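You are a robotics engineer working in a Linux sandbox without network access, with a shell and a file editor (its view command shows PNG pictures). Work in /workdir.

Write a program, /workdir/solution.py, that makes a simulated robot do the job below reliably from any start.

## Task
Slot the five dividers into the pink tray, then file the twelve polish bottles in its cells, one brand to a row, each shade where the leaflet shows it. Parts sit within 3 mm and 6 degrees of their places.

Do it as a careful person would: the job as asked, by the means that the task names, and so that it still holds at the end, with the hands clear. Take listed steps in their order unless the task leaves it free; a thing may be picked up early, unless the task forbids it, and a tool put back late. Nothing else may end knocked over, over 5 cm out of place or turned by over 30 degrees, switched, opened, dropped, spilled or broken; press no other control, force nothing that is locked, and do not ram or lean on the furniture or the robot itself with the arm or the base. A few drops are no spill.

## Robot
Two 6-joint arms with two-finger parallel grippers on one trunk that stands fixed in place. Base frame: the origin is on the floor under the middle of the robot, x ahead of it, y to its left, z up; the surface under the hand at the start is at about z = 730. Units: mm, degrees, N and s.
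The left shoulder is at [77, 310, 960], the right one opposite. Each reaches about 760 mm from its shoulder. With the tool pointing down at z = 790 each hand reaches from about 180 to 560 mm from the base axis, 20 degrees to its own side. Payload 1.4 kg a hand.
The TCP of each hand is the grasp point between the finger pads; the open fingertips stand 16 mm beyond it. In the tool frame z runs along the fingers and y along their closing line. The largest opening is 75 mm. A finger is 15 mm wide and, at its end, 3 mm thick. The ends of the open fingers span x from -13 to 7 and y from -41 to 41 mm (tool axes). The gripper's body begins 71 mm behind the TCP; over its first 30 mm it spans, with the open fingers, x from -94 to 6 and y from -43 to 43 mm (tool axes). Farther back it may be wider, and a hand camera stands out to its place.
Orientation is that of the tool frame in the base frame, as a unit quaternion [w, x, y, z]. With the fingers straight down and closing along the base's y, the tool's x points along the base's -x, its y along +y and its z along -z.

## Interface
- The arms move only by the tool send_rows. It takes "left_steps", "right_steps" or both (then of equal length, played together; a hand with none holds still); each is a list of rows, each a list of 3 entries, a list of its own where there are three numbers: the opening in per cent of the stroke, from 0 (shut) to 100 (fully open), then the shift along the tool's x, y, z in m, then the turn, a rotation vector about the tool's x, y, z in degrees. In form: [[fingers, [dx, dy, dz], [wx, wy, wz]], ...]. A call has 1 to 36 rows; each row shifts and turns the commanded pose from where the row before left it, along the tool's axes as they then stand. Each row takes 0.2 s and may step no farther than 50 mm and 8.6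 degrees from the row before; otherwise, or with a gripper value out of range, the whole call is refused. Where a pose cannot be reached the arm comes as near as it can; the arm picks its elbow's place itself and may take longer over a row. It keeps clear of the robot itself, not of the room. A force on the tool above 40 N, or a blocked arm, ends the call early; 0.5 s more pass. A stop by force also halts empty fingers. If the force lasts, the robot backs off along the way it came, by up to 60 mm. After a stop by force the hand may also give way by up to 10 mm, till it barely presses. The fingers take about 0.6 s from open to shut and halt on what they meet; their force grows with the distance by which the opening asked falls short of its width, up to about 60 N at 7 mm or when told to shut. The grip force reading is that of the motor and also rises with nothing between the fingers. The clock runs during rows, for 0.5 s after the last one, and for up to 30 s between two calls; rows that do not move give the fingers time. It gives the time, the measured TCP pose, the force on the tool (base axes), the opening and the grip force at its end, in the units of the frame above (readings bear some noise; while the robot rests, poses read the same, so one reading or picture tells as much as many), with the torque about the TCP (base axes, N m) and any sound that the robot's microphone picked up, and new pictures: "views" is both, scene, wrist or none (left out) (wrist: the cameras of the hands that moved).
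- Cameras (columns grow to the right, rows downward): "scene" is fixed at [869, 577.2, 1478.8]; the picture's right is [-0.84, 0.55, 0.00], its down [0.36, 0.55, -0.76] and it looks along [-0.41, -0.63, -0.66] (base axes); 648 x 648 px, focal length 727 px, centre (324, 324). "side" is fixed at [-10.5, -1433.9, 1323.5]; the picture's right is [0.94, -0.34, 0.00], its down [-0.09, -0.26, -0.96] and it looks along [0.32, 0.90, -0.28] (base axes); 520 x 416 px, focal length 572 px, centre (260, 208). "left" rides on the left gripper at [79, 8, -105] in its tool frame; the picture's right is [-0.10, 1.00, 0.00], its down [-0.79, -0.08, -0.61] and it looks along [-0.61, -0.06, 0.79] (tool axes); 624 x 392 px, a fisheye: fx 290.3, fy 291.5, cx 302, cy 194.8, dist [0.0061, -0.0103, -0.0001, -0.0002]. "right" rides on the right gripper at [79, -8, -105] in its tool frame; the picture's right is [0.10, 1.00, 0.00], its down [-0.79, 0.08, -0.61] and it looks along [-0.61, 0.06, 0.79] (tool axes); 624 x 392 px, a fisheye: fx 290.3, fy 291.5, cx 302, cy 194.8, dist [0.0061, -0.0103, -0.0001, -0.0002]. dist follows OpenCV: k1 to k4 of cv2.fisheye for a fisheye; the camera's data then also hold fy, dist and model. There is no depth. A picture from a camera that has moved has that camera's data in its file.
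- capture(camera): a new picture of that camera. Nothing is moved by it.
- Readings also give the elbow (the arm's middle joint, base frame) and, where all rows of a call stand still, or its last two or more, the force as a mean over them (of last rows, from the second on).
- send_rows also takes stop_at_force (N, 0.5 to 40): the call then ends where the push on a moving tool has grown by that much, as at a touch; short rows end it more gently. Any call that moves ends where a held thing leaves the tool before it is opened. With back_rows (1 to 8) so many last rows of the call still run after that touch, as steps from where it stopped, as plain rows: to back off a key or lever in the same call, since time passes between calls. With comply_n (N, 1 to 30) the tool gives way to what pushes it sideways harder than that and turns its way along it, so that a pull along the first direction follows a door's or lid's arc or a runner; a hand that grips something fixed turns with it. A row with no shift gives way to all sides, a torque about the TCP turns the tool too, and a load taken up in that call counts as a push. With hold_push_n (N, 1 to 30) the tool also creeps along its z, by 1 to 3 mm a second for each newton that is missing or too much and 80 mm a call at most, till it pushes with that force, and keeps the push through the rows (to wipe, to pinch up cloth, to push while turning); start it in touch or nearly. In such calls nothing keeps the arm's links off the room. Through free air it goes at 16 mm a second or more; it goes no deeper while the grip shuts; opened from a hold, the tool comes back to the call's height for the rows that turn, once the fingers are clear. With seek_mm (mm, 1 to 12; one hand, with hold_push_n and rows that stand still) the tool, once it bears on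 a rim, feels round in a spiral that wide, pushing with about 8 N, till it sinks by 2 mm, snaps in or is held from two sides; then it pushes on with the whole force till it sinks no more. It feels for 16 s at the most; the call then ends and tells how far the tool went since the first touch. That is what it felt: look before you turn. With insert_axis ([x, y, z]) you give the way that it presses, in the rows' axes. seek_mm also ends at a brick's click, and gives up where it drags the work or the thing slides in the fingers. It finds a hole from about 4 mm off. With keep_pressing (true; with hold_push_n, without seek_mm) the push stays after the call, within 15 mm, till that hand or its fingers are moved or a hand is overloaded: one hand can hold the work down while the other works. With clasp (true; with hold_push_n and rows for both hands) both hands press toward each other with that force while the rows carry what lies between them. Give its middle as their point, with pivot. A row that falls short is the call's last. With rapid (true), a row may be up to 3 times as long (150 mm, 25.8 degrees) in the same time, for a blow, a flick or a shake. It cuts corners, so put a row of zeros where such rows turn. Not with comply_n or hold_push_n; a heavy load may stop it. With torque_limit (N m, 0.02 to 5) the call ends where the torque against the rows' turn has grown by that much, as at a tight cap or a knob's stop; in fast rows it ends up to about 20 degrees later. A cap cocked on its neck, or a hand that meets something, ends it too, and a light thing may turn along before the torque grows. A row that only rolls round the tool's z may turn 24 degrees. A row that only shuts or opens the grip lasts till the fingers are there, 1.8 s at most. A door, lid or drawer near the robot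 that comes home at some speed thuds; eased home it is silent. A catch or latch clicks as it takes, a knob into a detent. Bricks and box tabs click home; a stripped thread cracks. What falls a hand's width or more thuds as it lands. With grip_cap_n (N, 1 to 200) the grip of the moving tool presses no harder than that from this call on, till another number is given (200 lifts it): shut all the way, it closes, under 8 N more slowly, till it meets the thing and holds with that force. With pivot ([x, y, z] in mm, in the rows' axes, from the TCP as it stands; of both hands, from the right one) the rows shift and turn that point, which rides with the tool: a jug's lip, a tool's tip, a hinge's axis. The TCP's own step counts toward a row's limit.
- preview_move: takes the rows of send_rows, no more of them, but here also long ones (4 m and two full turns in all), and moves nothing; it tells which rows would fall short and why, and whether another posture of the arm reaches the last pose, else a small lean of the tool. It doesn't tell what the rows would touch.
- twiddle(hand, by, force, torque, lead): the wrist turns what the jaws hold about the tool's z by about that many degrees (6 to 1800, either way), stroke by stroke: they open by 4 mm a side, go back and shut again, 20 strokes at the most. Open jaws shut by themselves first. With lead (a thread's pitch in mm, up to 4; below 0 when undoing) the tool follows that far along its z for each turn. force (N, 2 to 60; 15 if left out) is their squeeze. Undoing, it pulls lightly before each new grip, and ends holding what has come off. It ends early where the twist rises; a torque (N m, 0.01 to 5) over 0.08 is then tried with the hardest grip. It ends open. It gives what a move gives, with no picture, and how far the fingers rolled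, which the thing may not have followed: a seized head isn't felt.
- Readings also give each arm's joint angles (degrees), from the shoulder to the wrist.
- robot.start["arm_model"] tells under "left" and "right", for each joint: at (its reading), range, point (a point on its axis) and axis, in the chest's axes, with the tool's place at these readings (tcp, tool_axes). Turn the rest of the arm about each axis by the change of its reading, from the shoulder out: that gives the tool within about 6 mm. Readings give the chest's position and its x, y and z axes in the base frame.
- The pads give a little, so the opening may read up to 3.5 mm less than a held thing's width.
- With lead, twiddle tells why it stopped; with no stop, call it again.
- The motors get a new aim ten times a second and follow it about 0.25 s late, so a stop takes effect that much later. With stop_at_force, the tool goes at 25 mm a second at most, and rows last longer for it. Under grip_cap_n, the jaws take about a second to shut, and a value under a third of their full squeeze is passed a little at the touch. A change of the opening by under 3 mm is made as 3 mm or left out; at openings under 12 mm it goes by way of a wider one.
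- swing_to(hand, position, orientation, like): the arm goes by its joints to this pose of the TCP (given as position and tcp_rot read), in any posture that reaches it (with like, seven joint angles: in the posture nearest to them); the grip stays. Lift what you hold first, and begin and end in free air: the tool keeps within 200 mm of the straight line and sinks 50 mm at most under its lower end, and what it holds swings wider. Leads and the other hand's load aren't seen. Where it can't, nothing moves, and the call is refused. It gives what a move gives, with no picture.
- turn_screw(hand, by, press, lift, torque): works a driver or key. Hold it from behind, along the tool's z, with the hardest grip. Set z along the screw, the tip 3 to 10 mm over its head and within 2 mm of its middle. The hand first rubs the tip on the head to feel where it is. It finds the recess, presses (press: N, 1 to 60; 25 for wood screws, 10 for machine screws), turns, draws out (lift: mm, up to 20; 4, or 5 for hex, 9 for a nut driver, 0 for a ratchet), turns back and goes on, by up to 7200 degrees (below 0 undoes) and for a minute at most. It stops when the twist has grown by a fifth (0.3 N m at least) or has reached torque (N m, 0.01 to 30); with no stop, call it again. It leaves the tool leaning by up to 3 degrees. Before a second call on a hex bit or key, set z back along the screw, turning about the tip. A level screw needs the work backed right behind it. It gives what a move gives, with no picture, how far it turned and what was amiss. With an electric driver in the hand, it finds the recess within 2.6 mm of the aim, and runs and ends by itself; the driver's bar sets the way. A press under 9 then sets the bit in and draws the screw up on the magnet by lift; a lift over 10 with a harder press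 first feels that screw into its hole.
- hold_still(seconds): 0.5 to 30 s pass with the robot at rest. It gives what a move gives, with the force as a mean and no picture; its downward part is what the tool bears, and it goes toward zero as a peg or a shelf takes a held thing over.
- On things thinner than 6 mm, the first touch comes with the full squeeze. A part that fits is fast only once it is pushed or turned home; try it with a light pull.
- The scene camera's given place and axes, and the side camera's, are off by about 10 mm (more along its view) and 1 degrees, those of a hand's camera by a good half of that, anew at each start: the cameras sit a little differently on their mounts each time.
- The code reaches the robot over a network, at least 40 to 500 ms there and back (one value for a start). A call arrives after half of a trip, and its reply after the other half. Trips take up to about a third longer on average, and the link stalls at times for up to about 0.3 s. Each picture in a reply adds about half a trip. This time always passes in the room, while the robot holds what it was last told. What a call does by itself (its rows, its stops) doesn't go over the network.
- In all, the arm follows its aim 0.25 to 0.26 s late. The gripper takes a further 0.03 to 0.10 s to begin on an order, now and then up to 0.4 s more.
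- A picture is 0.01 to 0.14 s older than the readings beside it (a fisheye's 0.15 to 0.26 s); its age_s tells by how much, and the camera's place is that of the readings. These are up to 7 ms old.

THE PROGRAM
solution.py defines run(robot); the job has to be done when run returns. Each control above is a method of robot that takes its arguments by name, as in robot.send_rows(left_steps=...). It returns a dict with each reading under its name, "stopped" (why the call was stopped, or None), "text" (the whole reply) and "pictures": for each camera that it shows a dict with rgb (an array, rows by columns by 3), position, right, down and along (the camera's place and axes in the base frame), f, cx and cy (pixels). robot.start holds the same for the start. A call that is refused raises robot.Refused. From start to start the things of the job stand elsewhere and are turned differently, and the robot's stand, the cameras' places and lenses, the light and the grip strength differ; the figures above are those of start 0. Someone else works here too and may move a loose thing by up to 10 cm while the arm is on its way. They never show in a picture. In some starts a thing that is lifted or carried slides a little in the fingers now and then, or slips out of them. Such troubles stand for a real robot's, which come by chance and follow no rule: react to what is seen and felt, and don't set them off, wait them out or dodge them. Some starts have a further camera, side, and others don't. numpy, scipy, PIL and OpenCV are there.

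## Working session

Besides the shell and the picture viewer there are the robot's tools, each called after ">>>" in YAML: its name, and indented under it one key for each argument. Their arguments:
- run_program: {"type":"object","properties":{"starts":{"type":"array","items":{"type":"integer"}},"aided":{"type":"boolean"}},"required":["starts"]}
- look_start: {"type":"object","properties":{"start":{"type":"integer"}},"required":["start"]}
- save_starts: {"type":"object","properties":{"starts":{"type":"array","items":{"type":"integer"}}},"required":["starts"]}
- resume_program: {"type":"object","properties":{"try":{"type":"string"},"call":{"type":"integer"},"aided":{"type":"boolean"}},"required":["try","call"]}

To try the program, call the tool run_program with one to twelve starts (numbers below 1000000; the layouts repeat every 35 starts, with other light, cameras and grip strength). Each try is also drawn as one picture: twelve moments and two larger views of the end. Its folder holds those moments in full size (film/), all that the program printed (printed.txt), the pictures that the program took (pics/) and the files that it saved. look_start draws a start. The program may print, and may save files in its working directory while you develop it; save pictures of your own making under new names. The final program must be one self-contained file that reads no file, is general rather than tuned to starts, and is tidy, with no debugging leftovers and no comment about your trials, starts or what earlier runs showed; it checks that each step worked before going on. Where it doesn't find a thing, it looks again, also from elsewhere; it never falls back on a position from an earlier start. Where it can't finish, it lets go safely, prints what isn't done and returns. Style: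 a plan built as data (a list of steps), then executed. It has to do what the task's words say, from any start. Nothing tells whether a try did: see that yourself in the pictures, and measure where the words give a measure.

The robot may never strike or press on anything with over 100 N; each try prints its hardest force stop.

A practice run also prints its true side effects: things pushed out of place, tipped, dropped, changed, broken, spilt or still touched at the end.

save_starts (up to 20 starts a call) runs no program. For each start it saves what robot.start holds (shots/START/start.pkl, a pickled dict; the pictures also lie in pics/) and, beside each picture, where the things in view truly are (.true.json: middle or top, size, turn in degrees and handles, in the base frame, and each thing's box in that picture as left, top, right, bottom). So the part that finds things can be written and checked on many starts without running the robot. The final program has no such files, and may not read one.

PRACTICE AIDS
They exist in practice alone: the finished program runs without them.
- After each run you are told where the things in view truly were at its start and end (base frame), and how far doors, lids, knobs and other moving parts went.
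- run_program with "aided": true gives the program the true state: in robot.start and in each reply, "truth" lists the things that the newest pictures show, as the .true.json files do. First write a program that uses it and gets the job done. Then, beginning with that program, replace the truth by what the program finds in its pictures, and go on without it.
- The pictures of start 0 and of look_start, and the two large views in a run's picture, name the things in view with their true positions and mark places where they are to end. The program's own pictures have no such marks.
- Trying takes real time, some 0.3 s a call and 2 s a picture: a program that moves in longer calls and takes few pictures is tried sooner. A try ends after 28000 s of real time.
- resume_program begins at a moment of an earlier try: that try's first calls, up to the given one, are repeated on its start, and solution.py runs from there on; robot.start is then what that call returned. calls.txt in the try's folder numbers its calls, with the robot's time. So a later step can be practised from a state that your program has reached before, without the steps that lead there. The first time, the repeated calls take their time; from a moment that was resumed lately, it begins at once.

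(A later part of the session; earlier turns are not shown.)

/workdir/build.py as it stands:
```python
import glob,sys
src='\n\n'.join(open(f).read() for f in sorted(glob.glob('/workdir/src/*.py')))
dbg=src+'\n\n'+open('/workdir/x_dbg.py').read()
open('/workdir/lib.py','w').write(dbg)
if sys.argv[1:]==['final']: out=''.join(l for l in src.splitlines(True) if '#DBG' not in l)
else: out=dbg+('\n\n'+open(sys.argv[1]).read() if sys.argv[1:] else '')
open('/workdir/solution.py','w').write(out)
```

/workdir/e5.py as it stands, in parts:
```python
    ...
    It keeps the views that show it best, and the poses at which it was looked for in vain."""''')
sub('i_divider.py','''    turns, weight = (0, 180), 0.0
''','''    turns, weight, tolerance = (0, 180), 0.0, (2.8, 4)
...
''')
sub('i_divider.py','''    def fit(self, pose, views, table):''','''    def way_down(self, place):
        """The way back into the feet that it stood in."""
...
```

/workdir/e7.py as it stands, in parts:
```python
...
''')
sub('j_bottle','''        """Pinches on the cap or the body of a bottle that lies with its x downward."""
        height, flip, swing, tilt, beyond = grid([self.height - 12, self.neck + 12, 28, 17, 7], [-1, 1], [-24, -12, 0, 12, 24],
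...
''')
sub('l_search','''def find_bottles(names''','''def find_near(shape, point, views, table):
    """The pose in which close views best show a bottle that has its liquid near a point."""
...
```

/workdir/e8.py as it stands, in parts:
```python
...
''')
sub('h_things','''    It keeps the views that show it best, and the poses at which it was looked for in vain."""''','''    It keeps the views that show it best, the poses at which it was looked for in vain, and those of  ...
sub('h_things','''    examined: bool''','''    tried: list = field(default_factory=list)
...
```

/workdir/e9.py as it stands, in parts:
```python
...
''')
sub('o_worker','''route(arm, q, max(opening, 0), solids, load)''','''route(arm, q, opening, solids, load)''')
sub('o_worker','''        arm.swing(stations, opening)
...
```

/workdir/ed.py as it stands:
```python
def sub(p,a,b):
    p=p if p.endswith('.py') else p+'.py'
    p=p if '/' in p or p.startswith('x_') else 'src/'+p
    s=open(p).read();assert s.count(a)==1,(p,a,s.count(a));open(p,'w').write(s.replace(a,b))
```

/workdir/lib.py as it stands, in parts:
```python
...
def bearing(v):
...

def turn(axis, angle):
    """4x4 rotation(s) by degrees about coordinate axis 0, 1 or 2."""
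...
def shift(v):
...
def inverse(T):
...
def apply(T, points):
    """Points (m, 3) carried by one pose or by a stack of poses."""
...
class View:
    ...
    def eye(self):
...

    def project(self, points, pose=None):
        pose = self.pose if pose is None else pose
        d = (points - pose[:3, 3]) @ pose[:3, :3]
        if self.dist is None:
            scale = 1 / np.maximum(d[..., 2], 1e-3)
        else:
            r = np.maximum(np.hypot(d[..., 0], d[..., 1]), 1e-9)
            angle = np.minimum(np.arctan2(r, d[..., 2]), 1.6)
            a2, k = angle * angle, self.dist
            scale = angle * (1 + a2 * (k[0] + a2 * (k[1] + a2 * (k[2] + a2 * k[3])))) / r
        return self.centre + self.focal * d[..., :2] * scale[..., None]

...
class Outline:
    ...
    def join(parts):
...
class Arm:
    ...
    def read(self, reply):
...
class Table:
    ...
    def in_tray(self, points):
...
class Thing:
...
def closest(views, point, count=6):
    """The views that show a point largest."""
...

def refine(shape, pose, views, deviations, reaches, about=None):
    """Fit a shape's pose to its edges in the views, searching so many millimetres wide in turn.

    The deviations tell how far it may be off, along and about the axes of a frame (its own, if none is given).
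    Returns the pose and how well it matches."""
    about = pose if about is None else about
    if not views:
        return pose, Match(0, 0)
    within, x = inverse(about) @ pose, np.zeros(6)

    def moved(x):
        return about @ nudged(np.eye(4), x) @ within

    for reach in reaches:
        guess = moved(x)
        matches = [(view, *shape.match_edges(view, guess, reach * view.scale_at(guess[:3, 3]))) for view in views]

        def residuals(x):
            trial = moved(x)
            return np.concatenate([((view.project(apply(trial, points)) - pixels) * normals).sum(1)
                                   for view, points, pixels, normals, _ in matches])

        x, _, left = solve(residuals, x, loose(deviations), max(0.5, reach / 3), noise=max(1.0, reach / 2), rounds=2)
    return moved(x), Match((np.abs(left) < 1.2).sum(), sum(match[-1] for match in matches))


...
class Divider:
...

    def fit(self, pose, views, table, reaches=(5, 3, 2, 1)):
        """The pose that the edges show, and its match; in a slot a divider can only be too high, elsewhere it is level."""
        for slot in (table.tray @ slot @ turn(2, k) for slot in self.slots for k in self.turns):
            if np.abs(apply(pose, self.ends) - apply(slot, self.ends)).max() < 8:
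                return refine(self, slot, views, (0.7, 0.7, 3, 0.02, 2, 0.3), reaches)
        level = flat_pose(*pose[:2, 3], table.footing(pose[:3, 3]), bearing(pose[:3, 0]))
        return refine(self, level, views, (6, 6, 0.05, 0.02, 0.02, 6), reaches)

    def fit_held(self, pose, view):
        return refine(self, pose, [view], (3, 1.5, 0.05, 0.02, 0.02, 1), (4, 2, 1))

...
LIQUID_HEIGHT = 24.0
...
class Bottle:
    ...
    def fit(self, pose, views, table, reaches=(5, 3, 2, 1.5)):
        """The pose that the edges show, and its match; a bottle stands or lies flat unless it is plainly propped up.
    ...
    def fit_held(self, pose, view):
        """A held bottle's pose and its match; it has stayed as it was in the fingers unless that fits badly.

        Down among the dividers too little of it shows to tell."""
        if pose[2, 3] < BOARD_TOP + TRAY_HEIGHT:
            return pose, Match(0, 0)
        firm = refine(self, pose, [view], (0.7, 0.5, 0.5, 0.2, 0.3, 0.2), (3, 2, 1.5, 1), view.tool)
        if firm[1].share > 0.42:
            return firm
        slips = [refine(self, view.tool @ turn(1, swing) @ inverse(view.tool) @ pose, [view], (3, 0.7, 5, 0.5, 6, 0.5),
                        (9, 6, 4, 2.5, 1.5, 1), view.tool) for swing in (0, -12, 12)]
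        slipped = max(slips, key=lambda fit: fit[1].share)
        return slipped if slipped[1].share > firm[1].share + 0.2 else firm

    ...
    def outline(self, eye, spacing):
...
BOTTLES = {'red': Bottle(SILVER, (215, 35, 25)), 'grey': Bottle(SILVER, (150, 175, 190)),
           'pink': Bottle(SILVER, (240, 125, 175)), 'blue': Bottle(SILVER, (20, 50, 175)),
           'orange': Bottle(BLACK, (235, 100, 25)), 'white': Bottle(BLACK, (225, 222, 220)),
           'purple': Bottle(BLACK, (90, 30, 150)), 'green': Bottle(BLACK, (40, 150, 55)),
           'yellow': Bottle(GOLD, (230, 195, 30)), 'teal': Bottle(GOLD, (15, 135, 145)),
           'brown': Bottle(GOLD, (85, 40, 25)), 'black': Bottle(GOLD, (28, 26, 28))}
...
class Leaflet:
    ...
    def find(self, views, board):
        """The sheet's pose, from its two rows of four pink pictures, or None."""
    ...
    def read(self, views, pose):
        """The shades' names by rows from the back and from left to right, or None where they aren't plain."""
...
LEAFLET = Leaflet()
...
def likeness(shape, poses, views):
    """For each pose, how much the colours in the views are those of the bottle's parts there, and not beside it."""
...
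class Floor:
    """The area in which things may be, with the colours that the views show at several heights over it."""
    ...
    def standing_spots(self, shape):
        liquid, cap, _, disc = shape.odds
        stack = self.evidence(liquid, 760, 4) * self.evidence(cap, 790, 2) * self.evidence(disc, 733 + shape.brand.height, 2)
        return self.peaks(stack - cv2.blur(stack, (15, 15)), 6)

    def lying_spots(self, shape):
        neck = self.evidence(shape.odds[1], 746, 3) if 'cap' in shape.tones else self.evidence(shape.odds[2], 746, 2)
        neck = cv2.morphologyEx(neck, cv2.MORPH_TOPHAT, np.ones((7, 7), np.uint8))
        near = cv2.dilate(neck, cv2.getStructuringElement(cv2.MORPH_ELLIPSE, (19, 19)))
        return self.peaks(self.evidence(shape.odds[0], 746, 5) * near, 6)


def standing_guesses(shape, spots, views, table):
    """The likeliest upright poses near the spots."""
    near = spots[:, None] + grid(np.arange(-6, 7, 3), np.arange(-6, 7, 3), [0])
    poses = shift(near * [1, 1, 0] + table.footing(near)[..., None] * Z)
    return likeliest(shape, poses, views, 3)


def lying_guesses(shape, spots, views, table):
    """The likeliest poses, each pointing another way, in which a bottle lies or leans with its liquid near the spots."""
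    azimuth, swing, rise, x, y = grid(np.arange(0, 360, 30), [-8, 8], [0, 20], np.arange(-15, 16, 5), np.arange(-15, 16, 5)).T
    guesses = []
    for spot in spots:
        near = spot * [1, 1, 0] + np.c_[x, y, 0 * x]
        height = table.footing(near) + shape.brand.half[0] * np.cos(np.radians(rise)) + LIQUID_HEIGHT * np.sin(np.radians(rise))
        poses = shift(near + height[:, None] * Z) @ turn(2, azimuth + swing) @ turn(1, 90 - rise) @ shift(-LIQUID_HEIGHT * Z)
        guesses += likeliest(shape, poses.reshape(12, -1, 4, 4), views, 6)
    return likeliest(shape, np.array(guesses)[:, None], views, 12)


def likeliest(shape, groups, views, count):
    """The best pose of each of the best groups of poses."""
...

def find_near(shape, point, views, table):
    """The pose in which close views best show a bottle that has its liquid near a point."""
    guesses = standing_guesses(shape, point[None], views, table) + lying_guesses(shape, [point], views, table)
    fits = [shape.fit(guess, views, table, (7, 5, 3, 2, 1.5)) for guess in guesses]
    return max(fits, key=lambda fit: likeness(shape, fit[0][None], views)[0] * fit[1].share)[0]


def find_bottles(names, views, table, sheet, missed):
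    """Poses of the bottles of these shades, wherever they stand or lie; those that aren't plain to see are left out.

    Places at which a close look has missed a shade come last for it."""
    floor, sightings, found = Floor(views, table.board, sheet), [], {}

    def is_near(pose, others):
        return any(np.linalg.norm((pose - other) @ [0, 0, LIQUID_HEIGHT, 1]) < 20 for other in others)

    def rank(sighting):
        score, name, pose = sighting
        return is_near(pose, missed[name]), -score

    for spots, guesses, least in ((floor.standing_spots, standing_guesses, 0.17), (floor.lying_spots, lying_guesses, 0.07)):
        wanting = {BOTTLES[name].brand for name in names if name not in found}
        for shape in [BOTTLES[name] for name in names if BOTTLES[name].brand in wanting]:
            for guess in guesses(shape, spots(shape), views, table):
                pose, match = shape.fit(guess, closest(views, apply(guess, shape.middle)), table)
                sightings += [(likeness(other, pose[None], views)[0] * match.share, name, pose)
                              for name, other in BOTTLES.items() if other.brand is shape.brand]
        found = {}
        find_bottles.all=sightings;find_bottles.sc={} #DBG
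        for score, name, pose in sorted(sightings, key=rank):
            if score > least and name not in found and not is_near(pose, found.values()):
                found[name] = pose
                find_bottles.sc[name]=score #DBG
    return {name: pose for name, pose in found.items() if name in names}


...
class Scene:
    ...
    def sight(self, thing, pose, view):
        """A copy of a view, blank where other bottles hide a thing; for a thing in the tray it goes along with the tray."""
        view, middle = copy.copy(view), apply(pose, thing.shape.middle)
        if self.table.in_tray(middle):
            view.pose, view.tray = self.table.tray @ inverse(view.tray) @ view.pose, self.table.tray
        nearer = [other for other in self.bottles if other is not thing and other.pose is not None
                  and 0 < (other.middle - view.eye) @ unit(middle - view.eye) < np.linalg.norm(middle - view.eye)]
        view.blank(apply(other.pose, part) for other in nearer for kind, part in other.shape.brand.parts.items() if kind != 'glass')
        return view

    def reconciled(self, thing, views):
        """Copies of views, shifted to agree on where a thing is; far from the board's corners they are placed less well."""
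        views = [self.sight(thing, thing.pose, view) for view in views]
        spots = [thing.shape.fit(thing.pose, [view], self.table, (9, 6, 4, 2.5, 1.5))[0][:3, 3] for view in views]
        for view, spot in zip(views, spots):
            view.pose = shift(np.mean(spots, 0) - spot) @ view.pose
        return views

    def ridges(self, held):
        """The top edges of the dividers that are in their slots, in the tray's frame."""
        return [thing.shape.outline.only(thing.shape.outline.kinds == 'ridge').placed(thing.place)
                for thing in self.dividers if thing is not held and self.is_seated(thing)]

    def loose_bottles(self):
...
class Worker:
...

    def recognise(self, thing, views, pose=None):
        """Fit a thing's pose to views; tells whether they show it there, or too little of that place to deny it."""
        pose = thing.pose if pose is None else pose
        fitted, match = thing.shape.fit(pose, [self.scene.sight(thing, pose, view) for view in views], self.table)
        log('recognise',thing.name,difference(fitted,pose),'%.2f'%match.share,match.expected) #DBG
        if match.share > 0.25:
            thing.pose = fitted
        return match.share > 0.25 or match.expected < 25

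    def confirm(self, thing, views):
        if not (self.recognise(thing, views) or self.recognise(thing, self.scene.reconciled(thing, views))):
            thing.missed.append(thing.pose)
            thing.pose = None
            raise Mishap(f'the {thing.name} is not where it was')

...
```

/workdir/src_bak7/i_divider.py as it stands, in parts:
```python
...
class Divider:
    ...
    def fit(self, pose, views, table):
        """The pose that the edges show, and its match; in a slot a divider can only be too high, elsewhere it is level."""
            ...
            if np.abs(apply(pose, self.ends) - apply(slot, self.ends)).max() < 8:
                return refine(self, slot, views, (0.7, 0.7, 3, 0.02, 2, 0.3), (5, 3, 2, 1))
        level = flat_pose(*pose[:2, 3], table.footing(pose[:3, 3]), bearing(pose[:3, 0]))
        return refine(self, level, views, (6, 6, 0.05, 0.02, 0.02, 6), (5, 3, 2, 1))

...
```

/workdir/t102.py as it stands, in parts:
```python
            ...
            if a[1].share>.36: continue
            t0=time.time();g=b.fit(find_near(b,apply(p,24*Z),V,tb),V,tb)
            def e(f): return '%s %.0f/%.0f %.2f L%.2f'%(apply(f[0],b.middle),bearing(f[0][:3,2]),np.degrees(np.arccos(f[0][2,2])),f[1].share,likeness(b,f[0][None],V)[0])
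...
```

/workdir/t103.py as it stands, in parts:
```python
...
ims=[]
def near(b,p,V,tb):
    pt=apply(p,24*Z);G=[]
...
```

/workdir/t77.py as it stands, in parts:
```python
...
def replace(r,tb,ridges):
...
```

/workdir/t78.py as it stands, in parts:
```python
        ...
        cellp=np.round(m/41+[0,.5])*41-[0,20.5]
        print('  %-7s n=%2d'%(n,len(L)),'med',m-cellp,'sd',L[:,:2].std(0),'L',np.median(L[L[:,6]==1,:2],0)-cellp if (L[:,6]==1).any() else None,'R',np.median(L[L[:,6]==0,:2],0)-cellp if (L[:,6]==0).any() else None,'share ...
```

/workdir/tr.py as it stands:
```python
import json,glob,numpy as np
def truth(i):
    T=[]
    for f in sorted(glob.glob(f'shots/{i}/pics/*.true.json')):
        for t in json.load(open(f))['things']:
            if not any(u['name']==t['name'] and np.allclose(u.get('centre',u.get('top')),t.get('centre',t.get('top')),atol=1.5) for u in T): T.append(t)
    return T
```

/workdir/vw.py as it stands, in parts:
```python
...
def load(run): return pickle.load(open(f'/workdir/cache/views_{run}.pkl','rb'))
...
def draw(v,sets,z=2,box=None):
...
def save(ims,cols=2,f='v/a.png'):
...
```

View /workdir/v/a.png

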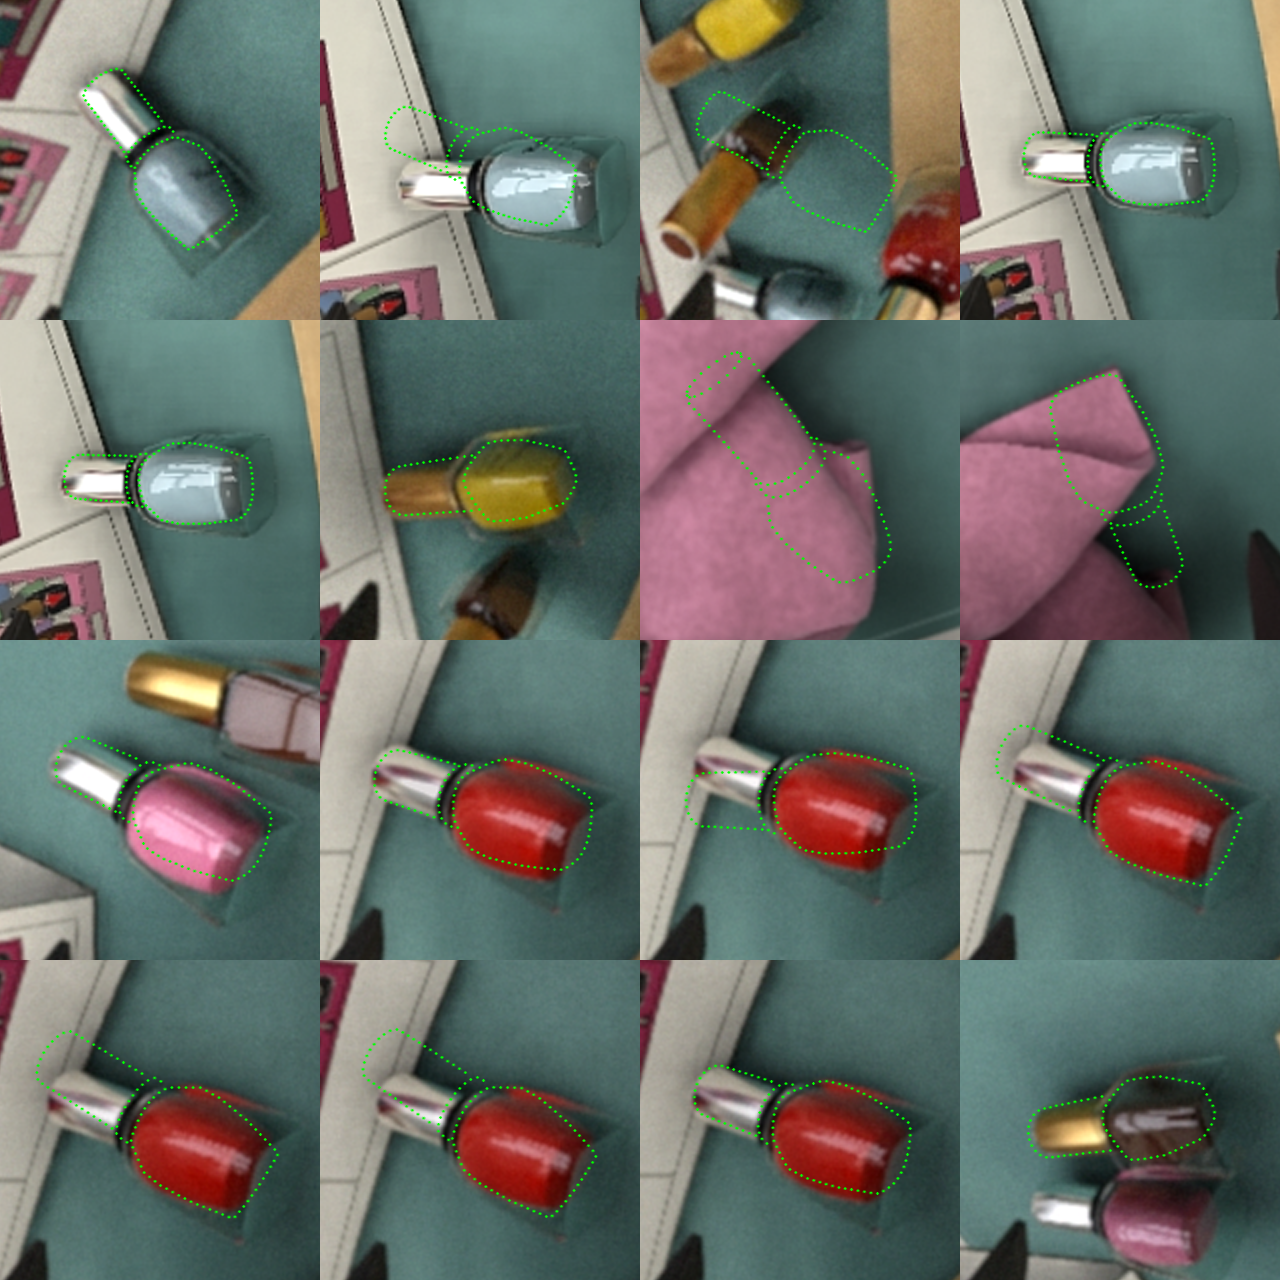

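```bash
cd /workdir && export OMP_NUM_THREADS=1 OPENBLAS_NUM_THREADS=1 && python3 - <<'EOF'
s=open('t102.py').read()
s=s.replace("ims=[]\n","""ims=[]
def rec(b,g,V,tb):
    sp=[b.fit(g,[v],tb,(9,6,4,2.5,1.5))[0][:3,3] for v in V];U=[copy.copy(v) for v in V]
    for v,s in zip(U,sp): v.pose=shift(np.mean(sp,0)-s)@v.pose
    return b.fit(shift(np.mean(sp,0)-g[:3,3])@g,U,tb)
def near(b,p,V,tb):
    pt=apply(p,24*Z);G=[]
    for az in range(0,360,15):
        g=shift(pt)@turn(2,az)@turn(1,90)@shift(-24*Z);G.append(rec(b,g,V,tb))
    G.sort(key=lambda f:-f[1].share)
    print('    ',' '.join('%.0f:%.2f'%(bearing(f[0][:3,2]),f[1].share) for f in G[:6]))
    return rec(b,G[0][0],V,tb)
""",1).replace("b.fit(find_near(b,apply(p,24*Z),V,tb),V,tb)","near(b,p,V,tb)")
open('t103.py','w').write(s)
EOF
python3 t103.py 027_start29 027_start0 026_start12 026_start8 026_start5
```

```text
     -1:0.29 -28:0.28 -15:0.26 16:0.26 122:0.24 -45:0.23
29 122 grey | fit [657.  69. 745.] 15/91 0.16 L0.37 | near [662.  63. 745.] 0/91 0.37 L0.38 3s
     -26:0.25 -12:0.21 15:0.19 1:0.18 45:0.18 75:0.17
29 153 grey | fit [669.  77. 745.] 46/91 0.15 L0.37 | near [661.  57. 745.] -25/91 0.27 L0.28 3s
     134:0.20 155:0.18 179:0.17 14:0.16 161:0.16 123:0.16
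29 186 grey | fit [630. -35. 745.] -35/91 0.09 L0.23 | near [604. -20. 745.] 133/91 0.20 L0.14 3s
     -3:0.39 -29:0.35 -16:0.33 27:0.31 15:0.29 -44:0.25
29 217 grey | fit [656.  63. 748.] -10/86 0.31 L0.37 | near [661.  62. 745.] -3/91 0.38 L0.33 3s
     -3:0.36 -29:0.36 -15:0.31 17:0.23 -45:0.23 26:0.22
29 225 grey | fit [655.  62. 748.] -8/86 0.35 L0.39 | near [660.  61. 745.] -3/91 0.35 L0.36 3s
     30:0.48 18:0.35 42:0.24 -161:0.23 -152:0.23 59:0.22
29 264 yellow | fit [652. -84. 743.] 32/90 0.32 L0.44 | near [653. -82. 743.] 30/90 0.48 L0.43 3s
     -88:0.16 59:0.16 49:0.11 90:0.10 -104:0.10 103:0.09
0 148 pink | fit [527. 451. 745.] 75/91 0.06 L0.34 | near [520. 415. 745.] -88/91 0.16 L0.34 3s
     73:0.18 -12:0.18 66:0.18 -5:0.17 -92:0.17 163:0.16
0 180 pink | fit [490. 370. 745.] 71/91 0.10 L0.51 | near [490. 370. 745.] 73/91 0.18 L0.50 3s
     -2:0.42 -10:0.40 16:0.28 23:0.26 -179:0.25 -29:0.23
12 156 pink | fit [ 716. -222.  745.] -6/91 0.27 L0.51 | near [ 719. -220.  745.] -2/91 0.44 L0.51 3s
     28:0.41 43:0.27 19:0.27 57:0.24 72:0.19 -177:0.19
12 163 red | fit [ 712. -133.  745.] 17/91 0.19 L0.47 | near [ 712. -128.  745.] 27/91 0.47 L0.46 3s
     28:0.43 18:0.30 43:0.26 4:0.24 58:0.21 -166:0.19
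12 195 red | fit [ 709. -131.  745.] 22/95 0.30 L0.55 | near [ 712. -128.  745.] 27/91 0.46 L0.48 3s
     28:0.46 17:0.28 43:0.27 56:0.23 3:0.22 -14:0.21
12 203 red | fit [ 710. -129.  745.] 20/91 0.19 L0.49 | near [ 712. -128.  745.] 27/91 0.48 L0.46 3s
     28:0.41 20:0.32 42:0.28 -14:0.26 -149:0.22 -28:0.22
12 211 red | fit [ 715. -128.  745.] 26/91 0.20 L0.46 | near [ 712. -128.  745.] 27/91 0.47 L0.46 3s
     28:0.46 42:0.28 56:0.25 17:0.23 3:0.21 -148:0.21
12 275 red | fit [ 711. -132.  745.] 16/91 0.21 L0.51 | near [ 712. -128.  745.] 27/91 0.48 L0.47 3s
     28:0.45 18:0.29 42:0.28 5:0.27 57:0.26 -168:0.21
12 307 red | fit [ 710. -130.  746.] 22/95 0.31 L0.53 | near [ 712. -128.  745.] 27/91 0.51 L0.46 3s
     -1:0.33 -8:0.25 15:0.20 -28:0.16 29:0.16 167:0.15
12 349 brown | fit [ 696. -260.  743.] -1/90 0.26 L0.36 | near [ 696. -259.  743.] -2/90 0.32 L0.35 3s
     -91:0.11 -44:0.11 61:0.11 42:0.10 -29:0.10 106:0.10
8 346 pink | fit [370. 349. 745.] 74/91 0.07 L0.38 | near [366. 313. 745.] -94/91 0.14 L0.20 3s
     -77:0.19 -61:0.19 54:0.18 -30:0.17 -107:0.16 -119:0.16
8 378 pink | fit [553. 339. 745.] 125/91 0.10 L0.39 | near [567. 313. 745.] -78/91 0.19 L0.32 3s
     -1:0.15 165:0.14 75:0.14 -31:0.13 19:0.11 -13:0.11
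8 410 pink | fit [372. 355. 745.] 78/91 0.07 L0.43 | near [389. 341. 745.] -1/91 0.15 L0.44 3s
     -2:0.16 75:0.14 -107:0.13 -31:0.13 -11:0.12 164:0.12
8 442 pink | fit [373. 362. 745.] 75/91 0.09 L0.39 | near [389. 342. 745.] -1/91 0.14 L0.43 3s
     -46:0.35 -59:0.30 -34:0.23 -18:0.21 -7:0.20 137:0.20
5 116 grey | fit [673.  48. 745.] -49/91 0.25 L0.43 | near [675.  48. 745.] -46/91 0.35 L0.44 3s
```

View /workdir/v/a.png

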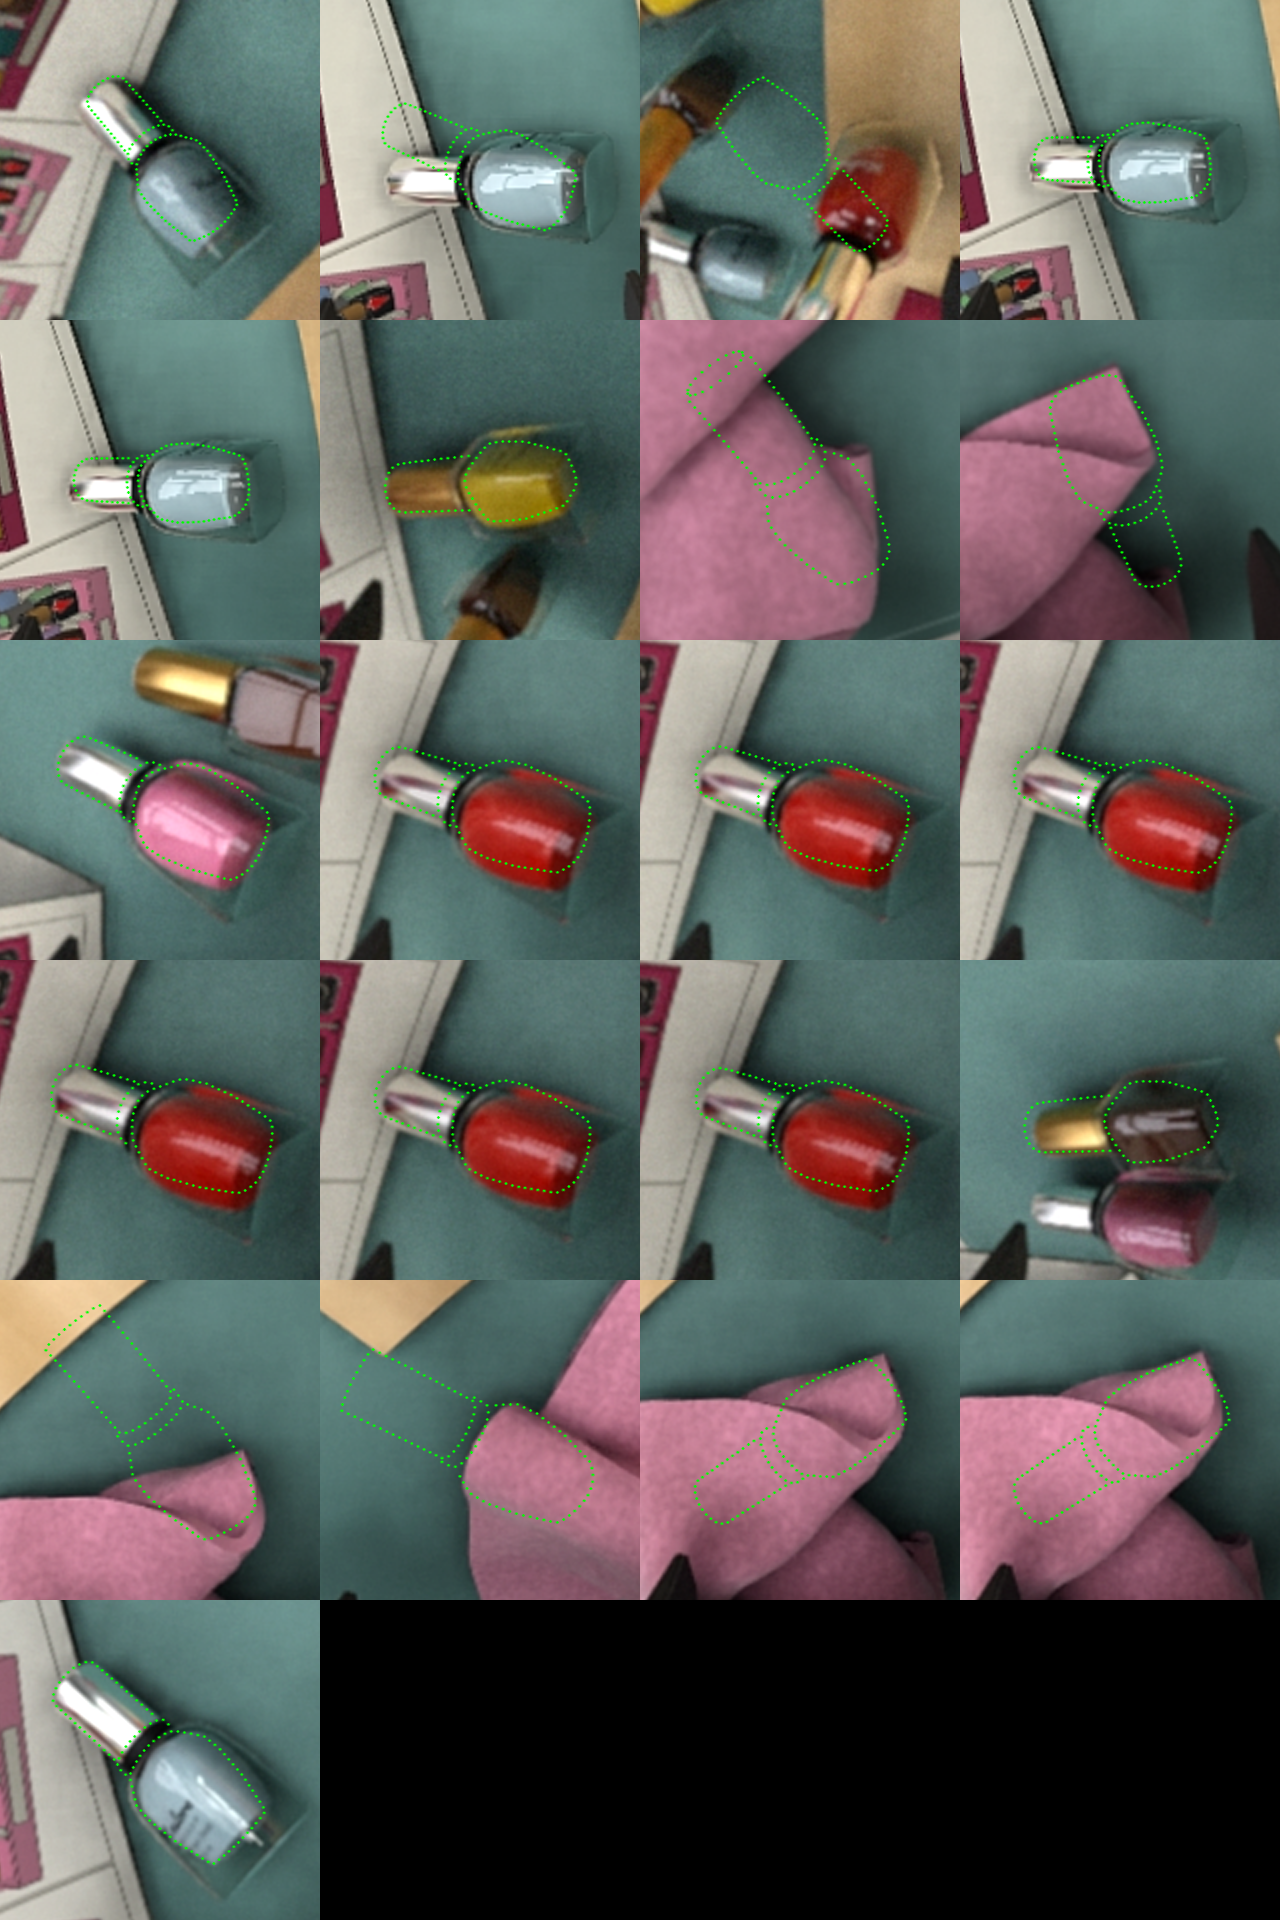

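```bash
cd /workdir && export OMP_NUM_THREADS=1 OPENBLAS_NUM_THREADS=1 && cat > e10.py <<'EOF'
from ed import sub
import re
def cut(p,a,b):
    p='src/'+p+'.py';s=open(p).read();i=s.index(a);j=s.index(b,i);open(p,'w').write(s[:i]+s[j:])
cut('n_scene','    def reconciled','    def ridges')
cut('l_search','def find_near','def find_bottles')
sub('i_divider','def fit(self, pose, views, table, reaches=(5, 3, 2, 1)):','def fit(self, pose, views, table):')
sub('i_divider','2, 0.3), reaches)','2, 0.3), (5, 3, 2, 1))')
sub('i_divider','0.02, 6), reaches)','0.02, 6), (5, 3, 2, 1))')
sub('j_bottle','''    def fit_held(self''','''    def fit_closely(self, pose, views, table):
        """Like fit, for close views; where they fit badly the bottle may point any way, and they may be placed a little apart."""
        def agreed(guess):
            spots = np.array([self.fit(guess, [view], table, (9, 6, 4, 2.5, 1.5))[0][:3, 3] for view in views])
            shifted = [view.moved(shift(spots.mean(0) - spot)) for view, spot in zip(views, spots)]
            return self.fit(shift(spots.mean(0) - guess[:3, 3]) @ guess, shifted, table)

        plain = self.fit(pose, views, table)
        if plain[1].share > 0.4 or plain[1].expected < 25:
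            return plain
        attitudes = np.array([np.eye(4), *turn(2, np.arange(0, 360, 15)) @ turn(1, 90)])
        guesses = shift(apply(pose, LIQUID_HEIGHT * Z)) @ attitudes @ shift(-LIQUID_HEIGHT * Z)
        shifted = agreed(best_fit(map(agreed, guesses))[0])
        plain = best_fit([plain, self.fit(shifted[0], views, table)])
        return shifted if shifted[1].share > max(plain[1].share + 0.06, 0.3) else plain

    def fit_held(self''')
sub('j_bottle','''        slipped = max(slips, key=lambda fit: fit[1].share)
''','''        slipped = best_fit(slips)
''')
sub('h_things','''def refine(shape''','''def best_fit(fits):
    return max(fits, key=lambda fit: fit[1].share)


def refine(shape''')
sub('b_view','''    def project(self''','''    def moved(self, T):
        view = copy.copy(self)
        view.pose, view.tray = T @ self.pose, T @ self.tray
        return view

    def project(self''')
sub('n_scene','''        view, middle = copy.copy(view), apply(pose, thing.shape.middle)
        if self.table.in_tray(middle):
            view.pose, view.tray = self.table.tray @ inverse(view.tray) @ view.pose, self.table.tray
''','''        middle = apply(pose, thing.shape.middle)
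        view = view.moved(self.table.tray @ inverse(view.tray) if self.table.in_tray(middle) else np.eye(4))
''')
W='o_worker'
sub(W,'''    def recognise(self, thing, views, pose=None):''','''    def recognise(self, thing, views, pose=None, closely=False):''')
sub(W,'''        fitted, match = thing.shape.fit(pose, [self.scene.sight(thing, pose, view) for view in views], self.table)
''','''        fit = thing.shape.fit_closely if closely else thing.shape.fit
        fitted, match = fit(pose, [self.scene.sight(thing, pose, view) for view in views], self.table)
''')
sub(W,'''        if not (self.recognise(thing, views) or self.recognise(thing, self.scene.reconciled(thing, views))):
''','''        if not self.recognise(thing, views, closely=thing in self.scene.loose_bottles()):
''')
EOF
python3 e10.py && python3 build.py && cat > t104.py <<'EOF'
"""survey sightings of a run: t104 RUN lastcall names"""
import sys
from vw import *
np.set_printoptions(precision=0,suppress=True,linewidth=220)
class TB(Table):
    def __init__(s,r): s.board,s.tray=r['board'],r['t1']
run,n=sys.argv[1],int(sys.argv[2]);A=load(run);R=[r for r in A if r['n']<=n and 'tour' in r['by']][-12:];V=[view(r) for r in R];tb=TB(R[-1])
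sheet=LEAFLET.find(V,tb.board)
F=find_bottles(list(BOTTLES),V,tb,sheet,{k:[] for k in BOTTLES});print({k:round(float(v),2) for k,v in find_bottles.sc.items()})
ims=[]
for name in sys.argv[3:]:
    for s,nm,p in sorted([x for x in find_bottles.all if x[1]==name],key=lambda x:-x[0])[:6]: print(name,'%.2f'%s,apply(p,24*Z),'%.2f'%p[2,2],'L %.2f'%likeness(BOTTLES[name],p[None],V)[0])
    p=[r['things'][name] for r in A if r['things'].get(name) is not None and 'hover' in r['by'] and np.linalg.norm(r['things'][name][:2,3]-r['tool'][:2,3])<60][0];b=BOTTLES[name]
    C=closest(V,apply(p,b.middle));f=b.fit(p,C,tb);print('at true',apply(p,24*Z),'share %.2f'%f[1].share,'L %.2f'%likeness(b,f[0][None],V)[0])
    fl=Floor(V,tb.board,sheet);print(fl.standing_spots(b)[:,:2].tolist().__len__(),fl.standing_spots(b)[:,:2].ravel())
    for v in C:
        c=v.project(apply(p,b.middle)).astype(int);h=45;x0,y0=np.clip(c[0]-h,0,624-2*h),np.clip(c[1]-h,0,392-2*h)
        ims.append(draw(v,[(apply(p,b.outline(apply(inverse(p),v.eye),4).points),(0,255,0))],4,(x0,y0,x0+2*h,y0+2*h)))
save(ims,3)
EOF
python3 t104.py 027_start0 28 pink
```

```text
{'brown': 0.48, 'red': 0.44, 'black': 0.39, 'green': 0.33, 'yellow': 0.32, 'orange': 0.32, 'teal': 0.31, 'purple': 0.3, 'grey': 0.26, 'blue': 0.25, 'white': 0.13, 'pink': 0.1}
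pink 0.10 [523. 435. 745.] -0.02 L 0.42
pink 0.10 [ 708. -146.  754.] 1.00 L 0.14
pink 0.10 [491. 355. 745.] -0.02 L 0.46
pink 0.10 [497. 351. 745.] -0.02 L 0.46
pink 0.09 [520. 433. 745.] -0.02 L 0.43
pink 0.08 [500. 351. 745.] -0.02 L 0.45
at true [ 588. -268.  760.] share 0.62 L 0.39
6 [ 496.  344.  584.  316.  560.  312.  628.  328.  660.  348.  588. -268.]
```

View /workdir/v/a.png

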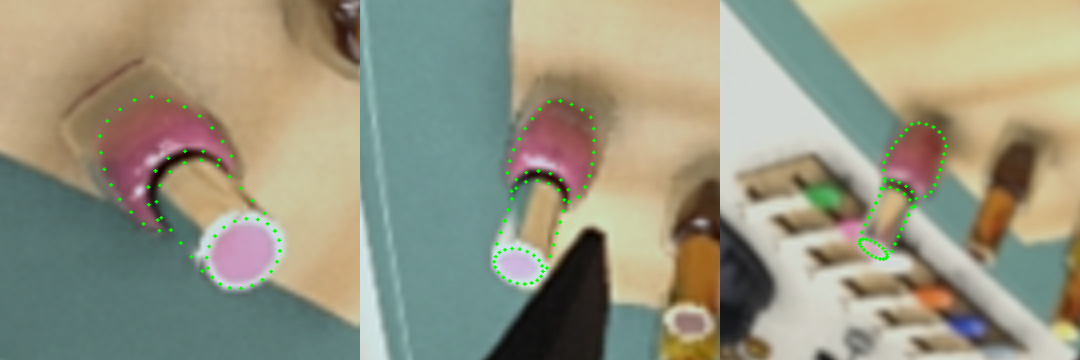

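```bash
cd /workdir && export OMP_NUM_THREADS=1 OPENBLAS_NUM_THREADS=1 && grep -l "find_bottles" t*.py | tr '\n' ' '; grep -l "world{" t*.py; ls -t t*.py | head -30 | tr '\n' ' '
```

```text
t104.py t53.py t55.py t55.py
t56.py
t104.py t103.py t102.py t101.py t100.py t99.py t98.py t87.py t97.py t96.py t95.py t94.py t93.py t92.py t91.py t90.py t89.py t88.py t56.py t86.py t85.py t84.py t83.py t82.py t81.py t80.py t79.py t78.py t77.py t76.py 
```

```bash
cd /workdir && export OMP_NUM_THREADS=1 OPENBLAS_NUM_THREADS=1 && cat t53.py; cat sv.py
```

```text
from t48 import *
for s in map(int,sys.argv[1:]):
    tb,V,A,T=survey(s);TT=truths(s);V=V[:-1];lf=LEAFLET.find(V,tb.board);t0=time.time()
    F=find_bottles(BOTTLES,V,tb.board,lf);out=[]
    for n,B in BOTTLES.items():
        if n not in F: out.append('!!'+n+' none');continue
        c=apply(F[n],B.brand.height/2*Z);sc=find_bottles.sc[n]
        nxt=max([a for a,m,p in find_bottles.all if m==n and min(np.linalg.norm((p-o)@[0,0,24,1]) for o in F.values())>20]+[0])
        tilt=np.degrees(np.arccos(F[n][2,2]))
        if n=='black': out.append('black %.2f/%.2f t%.0f'%(sc,nxt,tilt));continue
        t=TT[n];err=np.linalg.norm(c-t['c'])
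        if err>3 or t['tilt']>2 or sc<2.2*nxt or tilt>3: out.append('%s%s %.2f/%.2f e%.1f t%.0f/%d'%('!!' if err>6 else '',n,sc,nxt,err,tilt,t['tilt']))
    print(s,'%.0fs'%(time.time()-t0),'min %.2f'%min(find_bottles.sc.values()),' | '.join(out),flush=True)
import pickle,glob,os
from lib import *
from rec import calls
from tr import truth
class Rb:
    def __init__(s,st): s.start=st
def have(): return sorted({int(p.split('start')[1]) for p in glob.glob('runs/01[789]_start*')+glob.glob('runs/020_start*') if os.path.exists(p+'/calls.pkl')})
def survey(s,fresh=False):
    f=f'cache/sv{s}.pkl'
    if fresh or not os.path.exists(f):
        os.makedirs('cache',exist_ok=True)
        C=calls(sorted(glob.glob(f'runs/01[789]_start{s}/calls.pkl')+glob.glob(f'runs/020_start{s}/calls.pkl'))[-1]);st=next(C)[2];A={h:Arm(Rb(st),h) for h in SIDES};tb=Table(None);raw={h:[] for h in SIDES};V=[]
        scene=View(st['pictures']['scene']);scene.h='scene';tb.locate(scene)
        for n,kw,r in C:
            if n=='capture':
                c=kw['camera'];v=View(r['pictures'][c])
                if c=='scene': tb.locate(v);v.h='scene';scene=v
                else: raw[c].append((v,A[c].link.copy()))
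            else:
                for h in SIDES:
                    if h+'_steps' in kw or kw.get('hand')==h: A[h].read(r)
        for h,a in A.items():
            a.mount=fit_mount([v for v,q in raw[h]],a.mount)
            for v,q in raw[h]: tb.place_by_hand(v,a,q);v.h=h;V.append(v)
            a.robot=None
        pickle.dump((tb,V+[scene],list(A.values())),open(f,'wb'))
    tb,V,A=pickle.load(open(f,'rb'))
    T=truth(s%35);o=np.array(min(t['centre'] for t in T if t['name']=='long divider'))
    M=tb.board@inverse(shift([o[0]+125,o[1]-85,BOARD_TOP]))
    for t in T: t['c']=apply(M,np.array(t['centre']));t['y']=t['yaw']+bearing(M[:3,0])
    return tb,V,A,T
if __name__=='__main__':
    for s in have():
        tb,V,A,T=survey(s,True);print(s,' '.join('%s%.2f/%.2f'%('' if getattr(v,'placed',1) else '!',v.match['board'].share,v.match['tray'].share) for v in V),tb.board[:2,3].round(),bearing(tb.board[:3,0]).round(1))
```

```bash
cd /workdir && export OMP_NUM_THREADS=1 OPENBLAS_NUM_THREADS=1 && python3 - <<'EOF'
from ed import sub
S='l_search'
sub(S,'(15, 15)), 6)','(15, 15)), 10)')
sub(S,'* near, 6)','* near, 8)')
sub(S,'return likeliest(shape, poses, views, 3)','return likeliest(shape, poses, views, 10)')
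sub(S,'[:, None], views, 12)','[:, None], views, 18)')
s=open('t53.py').read().replace("F=find_bottles(BOTTLES,V,tb.board,lf)","F=find_bottles(BOTTLES,V,tb,lf,{k:[] for k in BOTTLES})").replace("V=V[:-1];","V=V[:-1];[setattr(v,'tray',tb.tray) for v in V];")
open('t53.py','w').write(s)
EOF
python3 build.py; python3 t104.py 027_start0 28 pink | head -3; (python3 t53.py 0 1 2 3 4 5 6 7 8 9 10 11 12 13 14 > o1.txt 2>&1 & python3 t53.py 16 17 19 20 21 23 25 26 27 29 30 32 33 34 > o2.txt 2>&1; wait); cat o1.txt o2.txt
```

```text
{'brown': 0.48, 'red': 0.44, 'black': 0.39, 'green': 0.33, 'yellow': 0.32, 'orange': 0.32, 'teal': 0.31, 'purple': 0.3, 'grey': 0.26, 'blue': 0.25, 'pink': 0.25, 'white': 0.13}
pink 0.25 [ 588. -268.  760.] 1.00 L 0.40
pink 0.11 [ 588. -268.  760.] 1.00 L 0.40
0 14s min 0.16 black 0.39/0.03 t0
1 25s min 0.20 red 0.24/0.07 e2.3 t91/91 | grey 0.20/0.09 e1.6 t91/91 | white 0.25/0.06 e1.5 t94/94 | black 0.48/0.02 t0
2 21s min 0.16 grey 0.19/0.06 e2.0 t91/91 | yellow 0.27/0.05 e0.8 t90/90 | brown 0.18/0.10 e2.3 t90/90 | black 0.42/0.06 t0
3 14s min 0.17 grey 0.17/0.07 e1.5 t91/91 | black 0.36/0.02 t0
4 22s min 0.21 green 0.37/0.16 e1.4 t95/94 | yellow 0.25/0.07 e2.6 t90/90 | black 0.33/0.17 t0
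5 13s min 0.22 grey 0.22/0.08 e0.8 t91/91 | pink 0.32/0.08 e1.1 t91/91 | black 0.37/0.04 t0
6 12s min 0.22 yellow 0.22/0.05 e0.5 t90/90 | black 0.28/0.08 t90
7 12s min 0.21 yellow 0.22/0.06 e1.8 t90/90 | black 0.23/0.10 t90
8 14s min 0.34 white 0.34/0.17 e0.6 t94/94 | green 0.44/0.09 e1.0 t94/94 | black 0.39/0.04 t0
9 20s min 0.10 green 0.39/0.08 e1.4 t94/94 | yellow 0.10/0.07 e4.3 t90/90 | black 0.24/0.19 t0
10 13s min 0.19 red 0.25/0.04 e3.8 t91/91 | black 0.45/0.02 t0
11 29s min 0.17 pink 0.29/0.10 e2.7 t91/91 | white 0.17/0.08 e0.6 t0/0 | yellow 0.31/0.08 e1.5 t90/90 | black 0.21/0.11 t0
12 18s min 0.13 !!red 0.24/0.07 e6.4 t91/91 | grey 0.17/0.09 e1.2 t0/0 | pink 0.27/0.10 e2.2 t89/91 | brown 0.13/0.09 e2.8 t90/90 | black 0.39/0.10 t0
13 13s min 0.20 brown 0.20/0.09 e1.5 t90/90 | black 0.27/0.09 t90
14 13s min 0.23 red 0.29/0.07 e2.3 t91/91 | grey 0.27/0.11 e1.7 t91/91 | black 0.41/0.03 t0
16 16s min 0.18 white 0.18/0.11 e0.6 t0/0 | green 0.41/0.08 e1.4 t94/94 | black 0.39/0.06 t0
17 16s min 0.22 white 0.34/0.08 e1.4 t94/94 | black 0.38/0.04 t0
19 21s min 0.18 green 0.26/0.06 e1.4 t94/94 | yellow 0.30/0.06 e1.5 t71/69 | black 0.38/0.08 t0
20 13s min 0.19 grey 0.26/0.08 e0.9 t86/87 | black 0.39/0.03 t0
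21 15s min 0.21 pink 0.25/0.10 e2.9 t91/91 | black 0.38/0.02 t0
23 16s min 0.22 white 0.34/0.07 e0.7 t94/94 | black 0.39/0.04 t0
25 21s min 0.16 yellow 0.26/0.08 e2.9 t90/90 | black 0.44/0.08 t0
26 7s min 0.25 black 0.45/0.03 t0
27 7s min 0.22 pink 0.38/0.07 e1.7 t10/10 | black 0.38/0.03 t0
29 20s min 0.13 !!grey 0.13/0.10 e12.6 t91/84 | pink 0.22/0.10 e0.7 t0/0 | yellow 0.28/0.05 e1.5 t90/90 | black 0.33/0.11 t0
30 20s min 0.24 pink 0.27/0.08 e1.0 t67/66 | black 0.24/0.10 t90
32 12s min 0.15 red 0.19/0.07 e5.5 t91/88 | grey 0.15/0.07 e3.5 t91/91 | black 0.37/0.02 t0
33 22s min 0.21 pink 0.33/0.09 e4.2 t91/91 | yellow 0.40/0.07 e1.0 t90/90 | black 0.43/0.10 t0
34 15s min 0.26 black 0.26/0.09 t90
```

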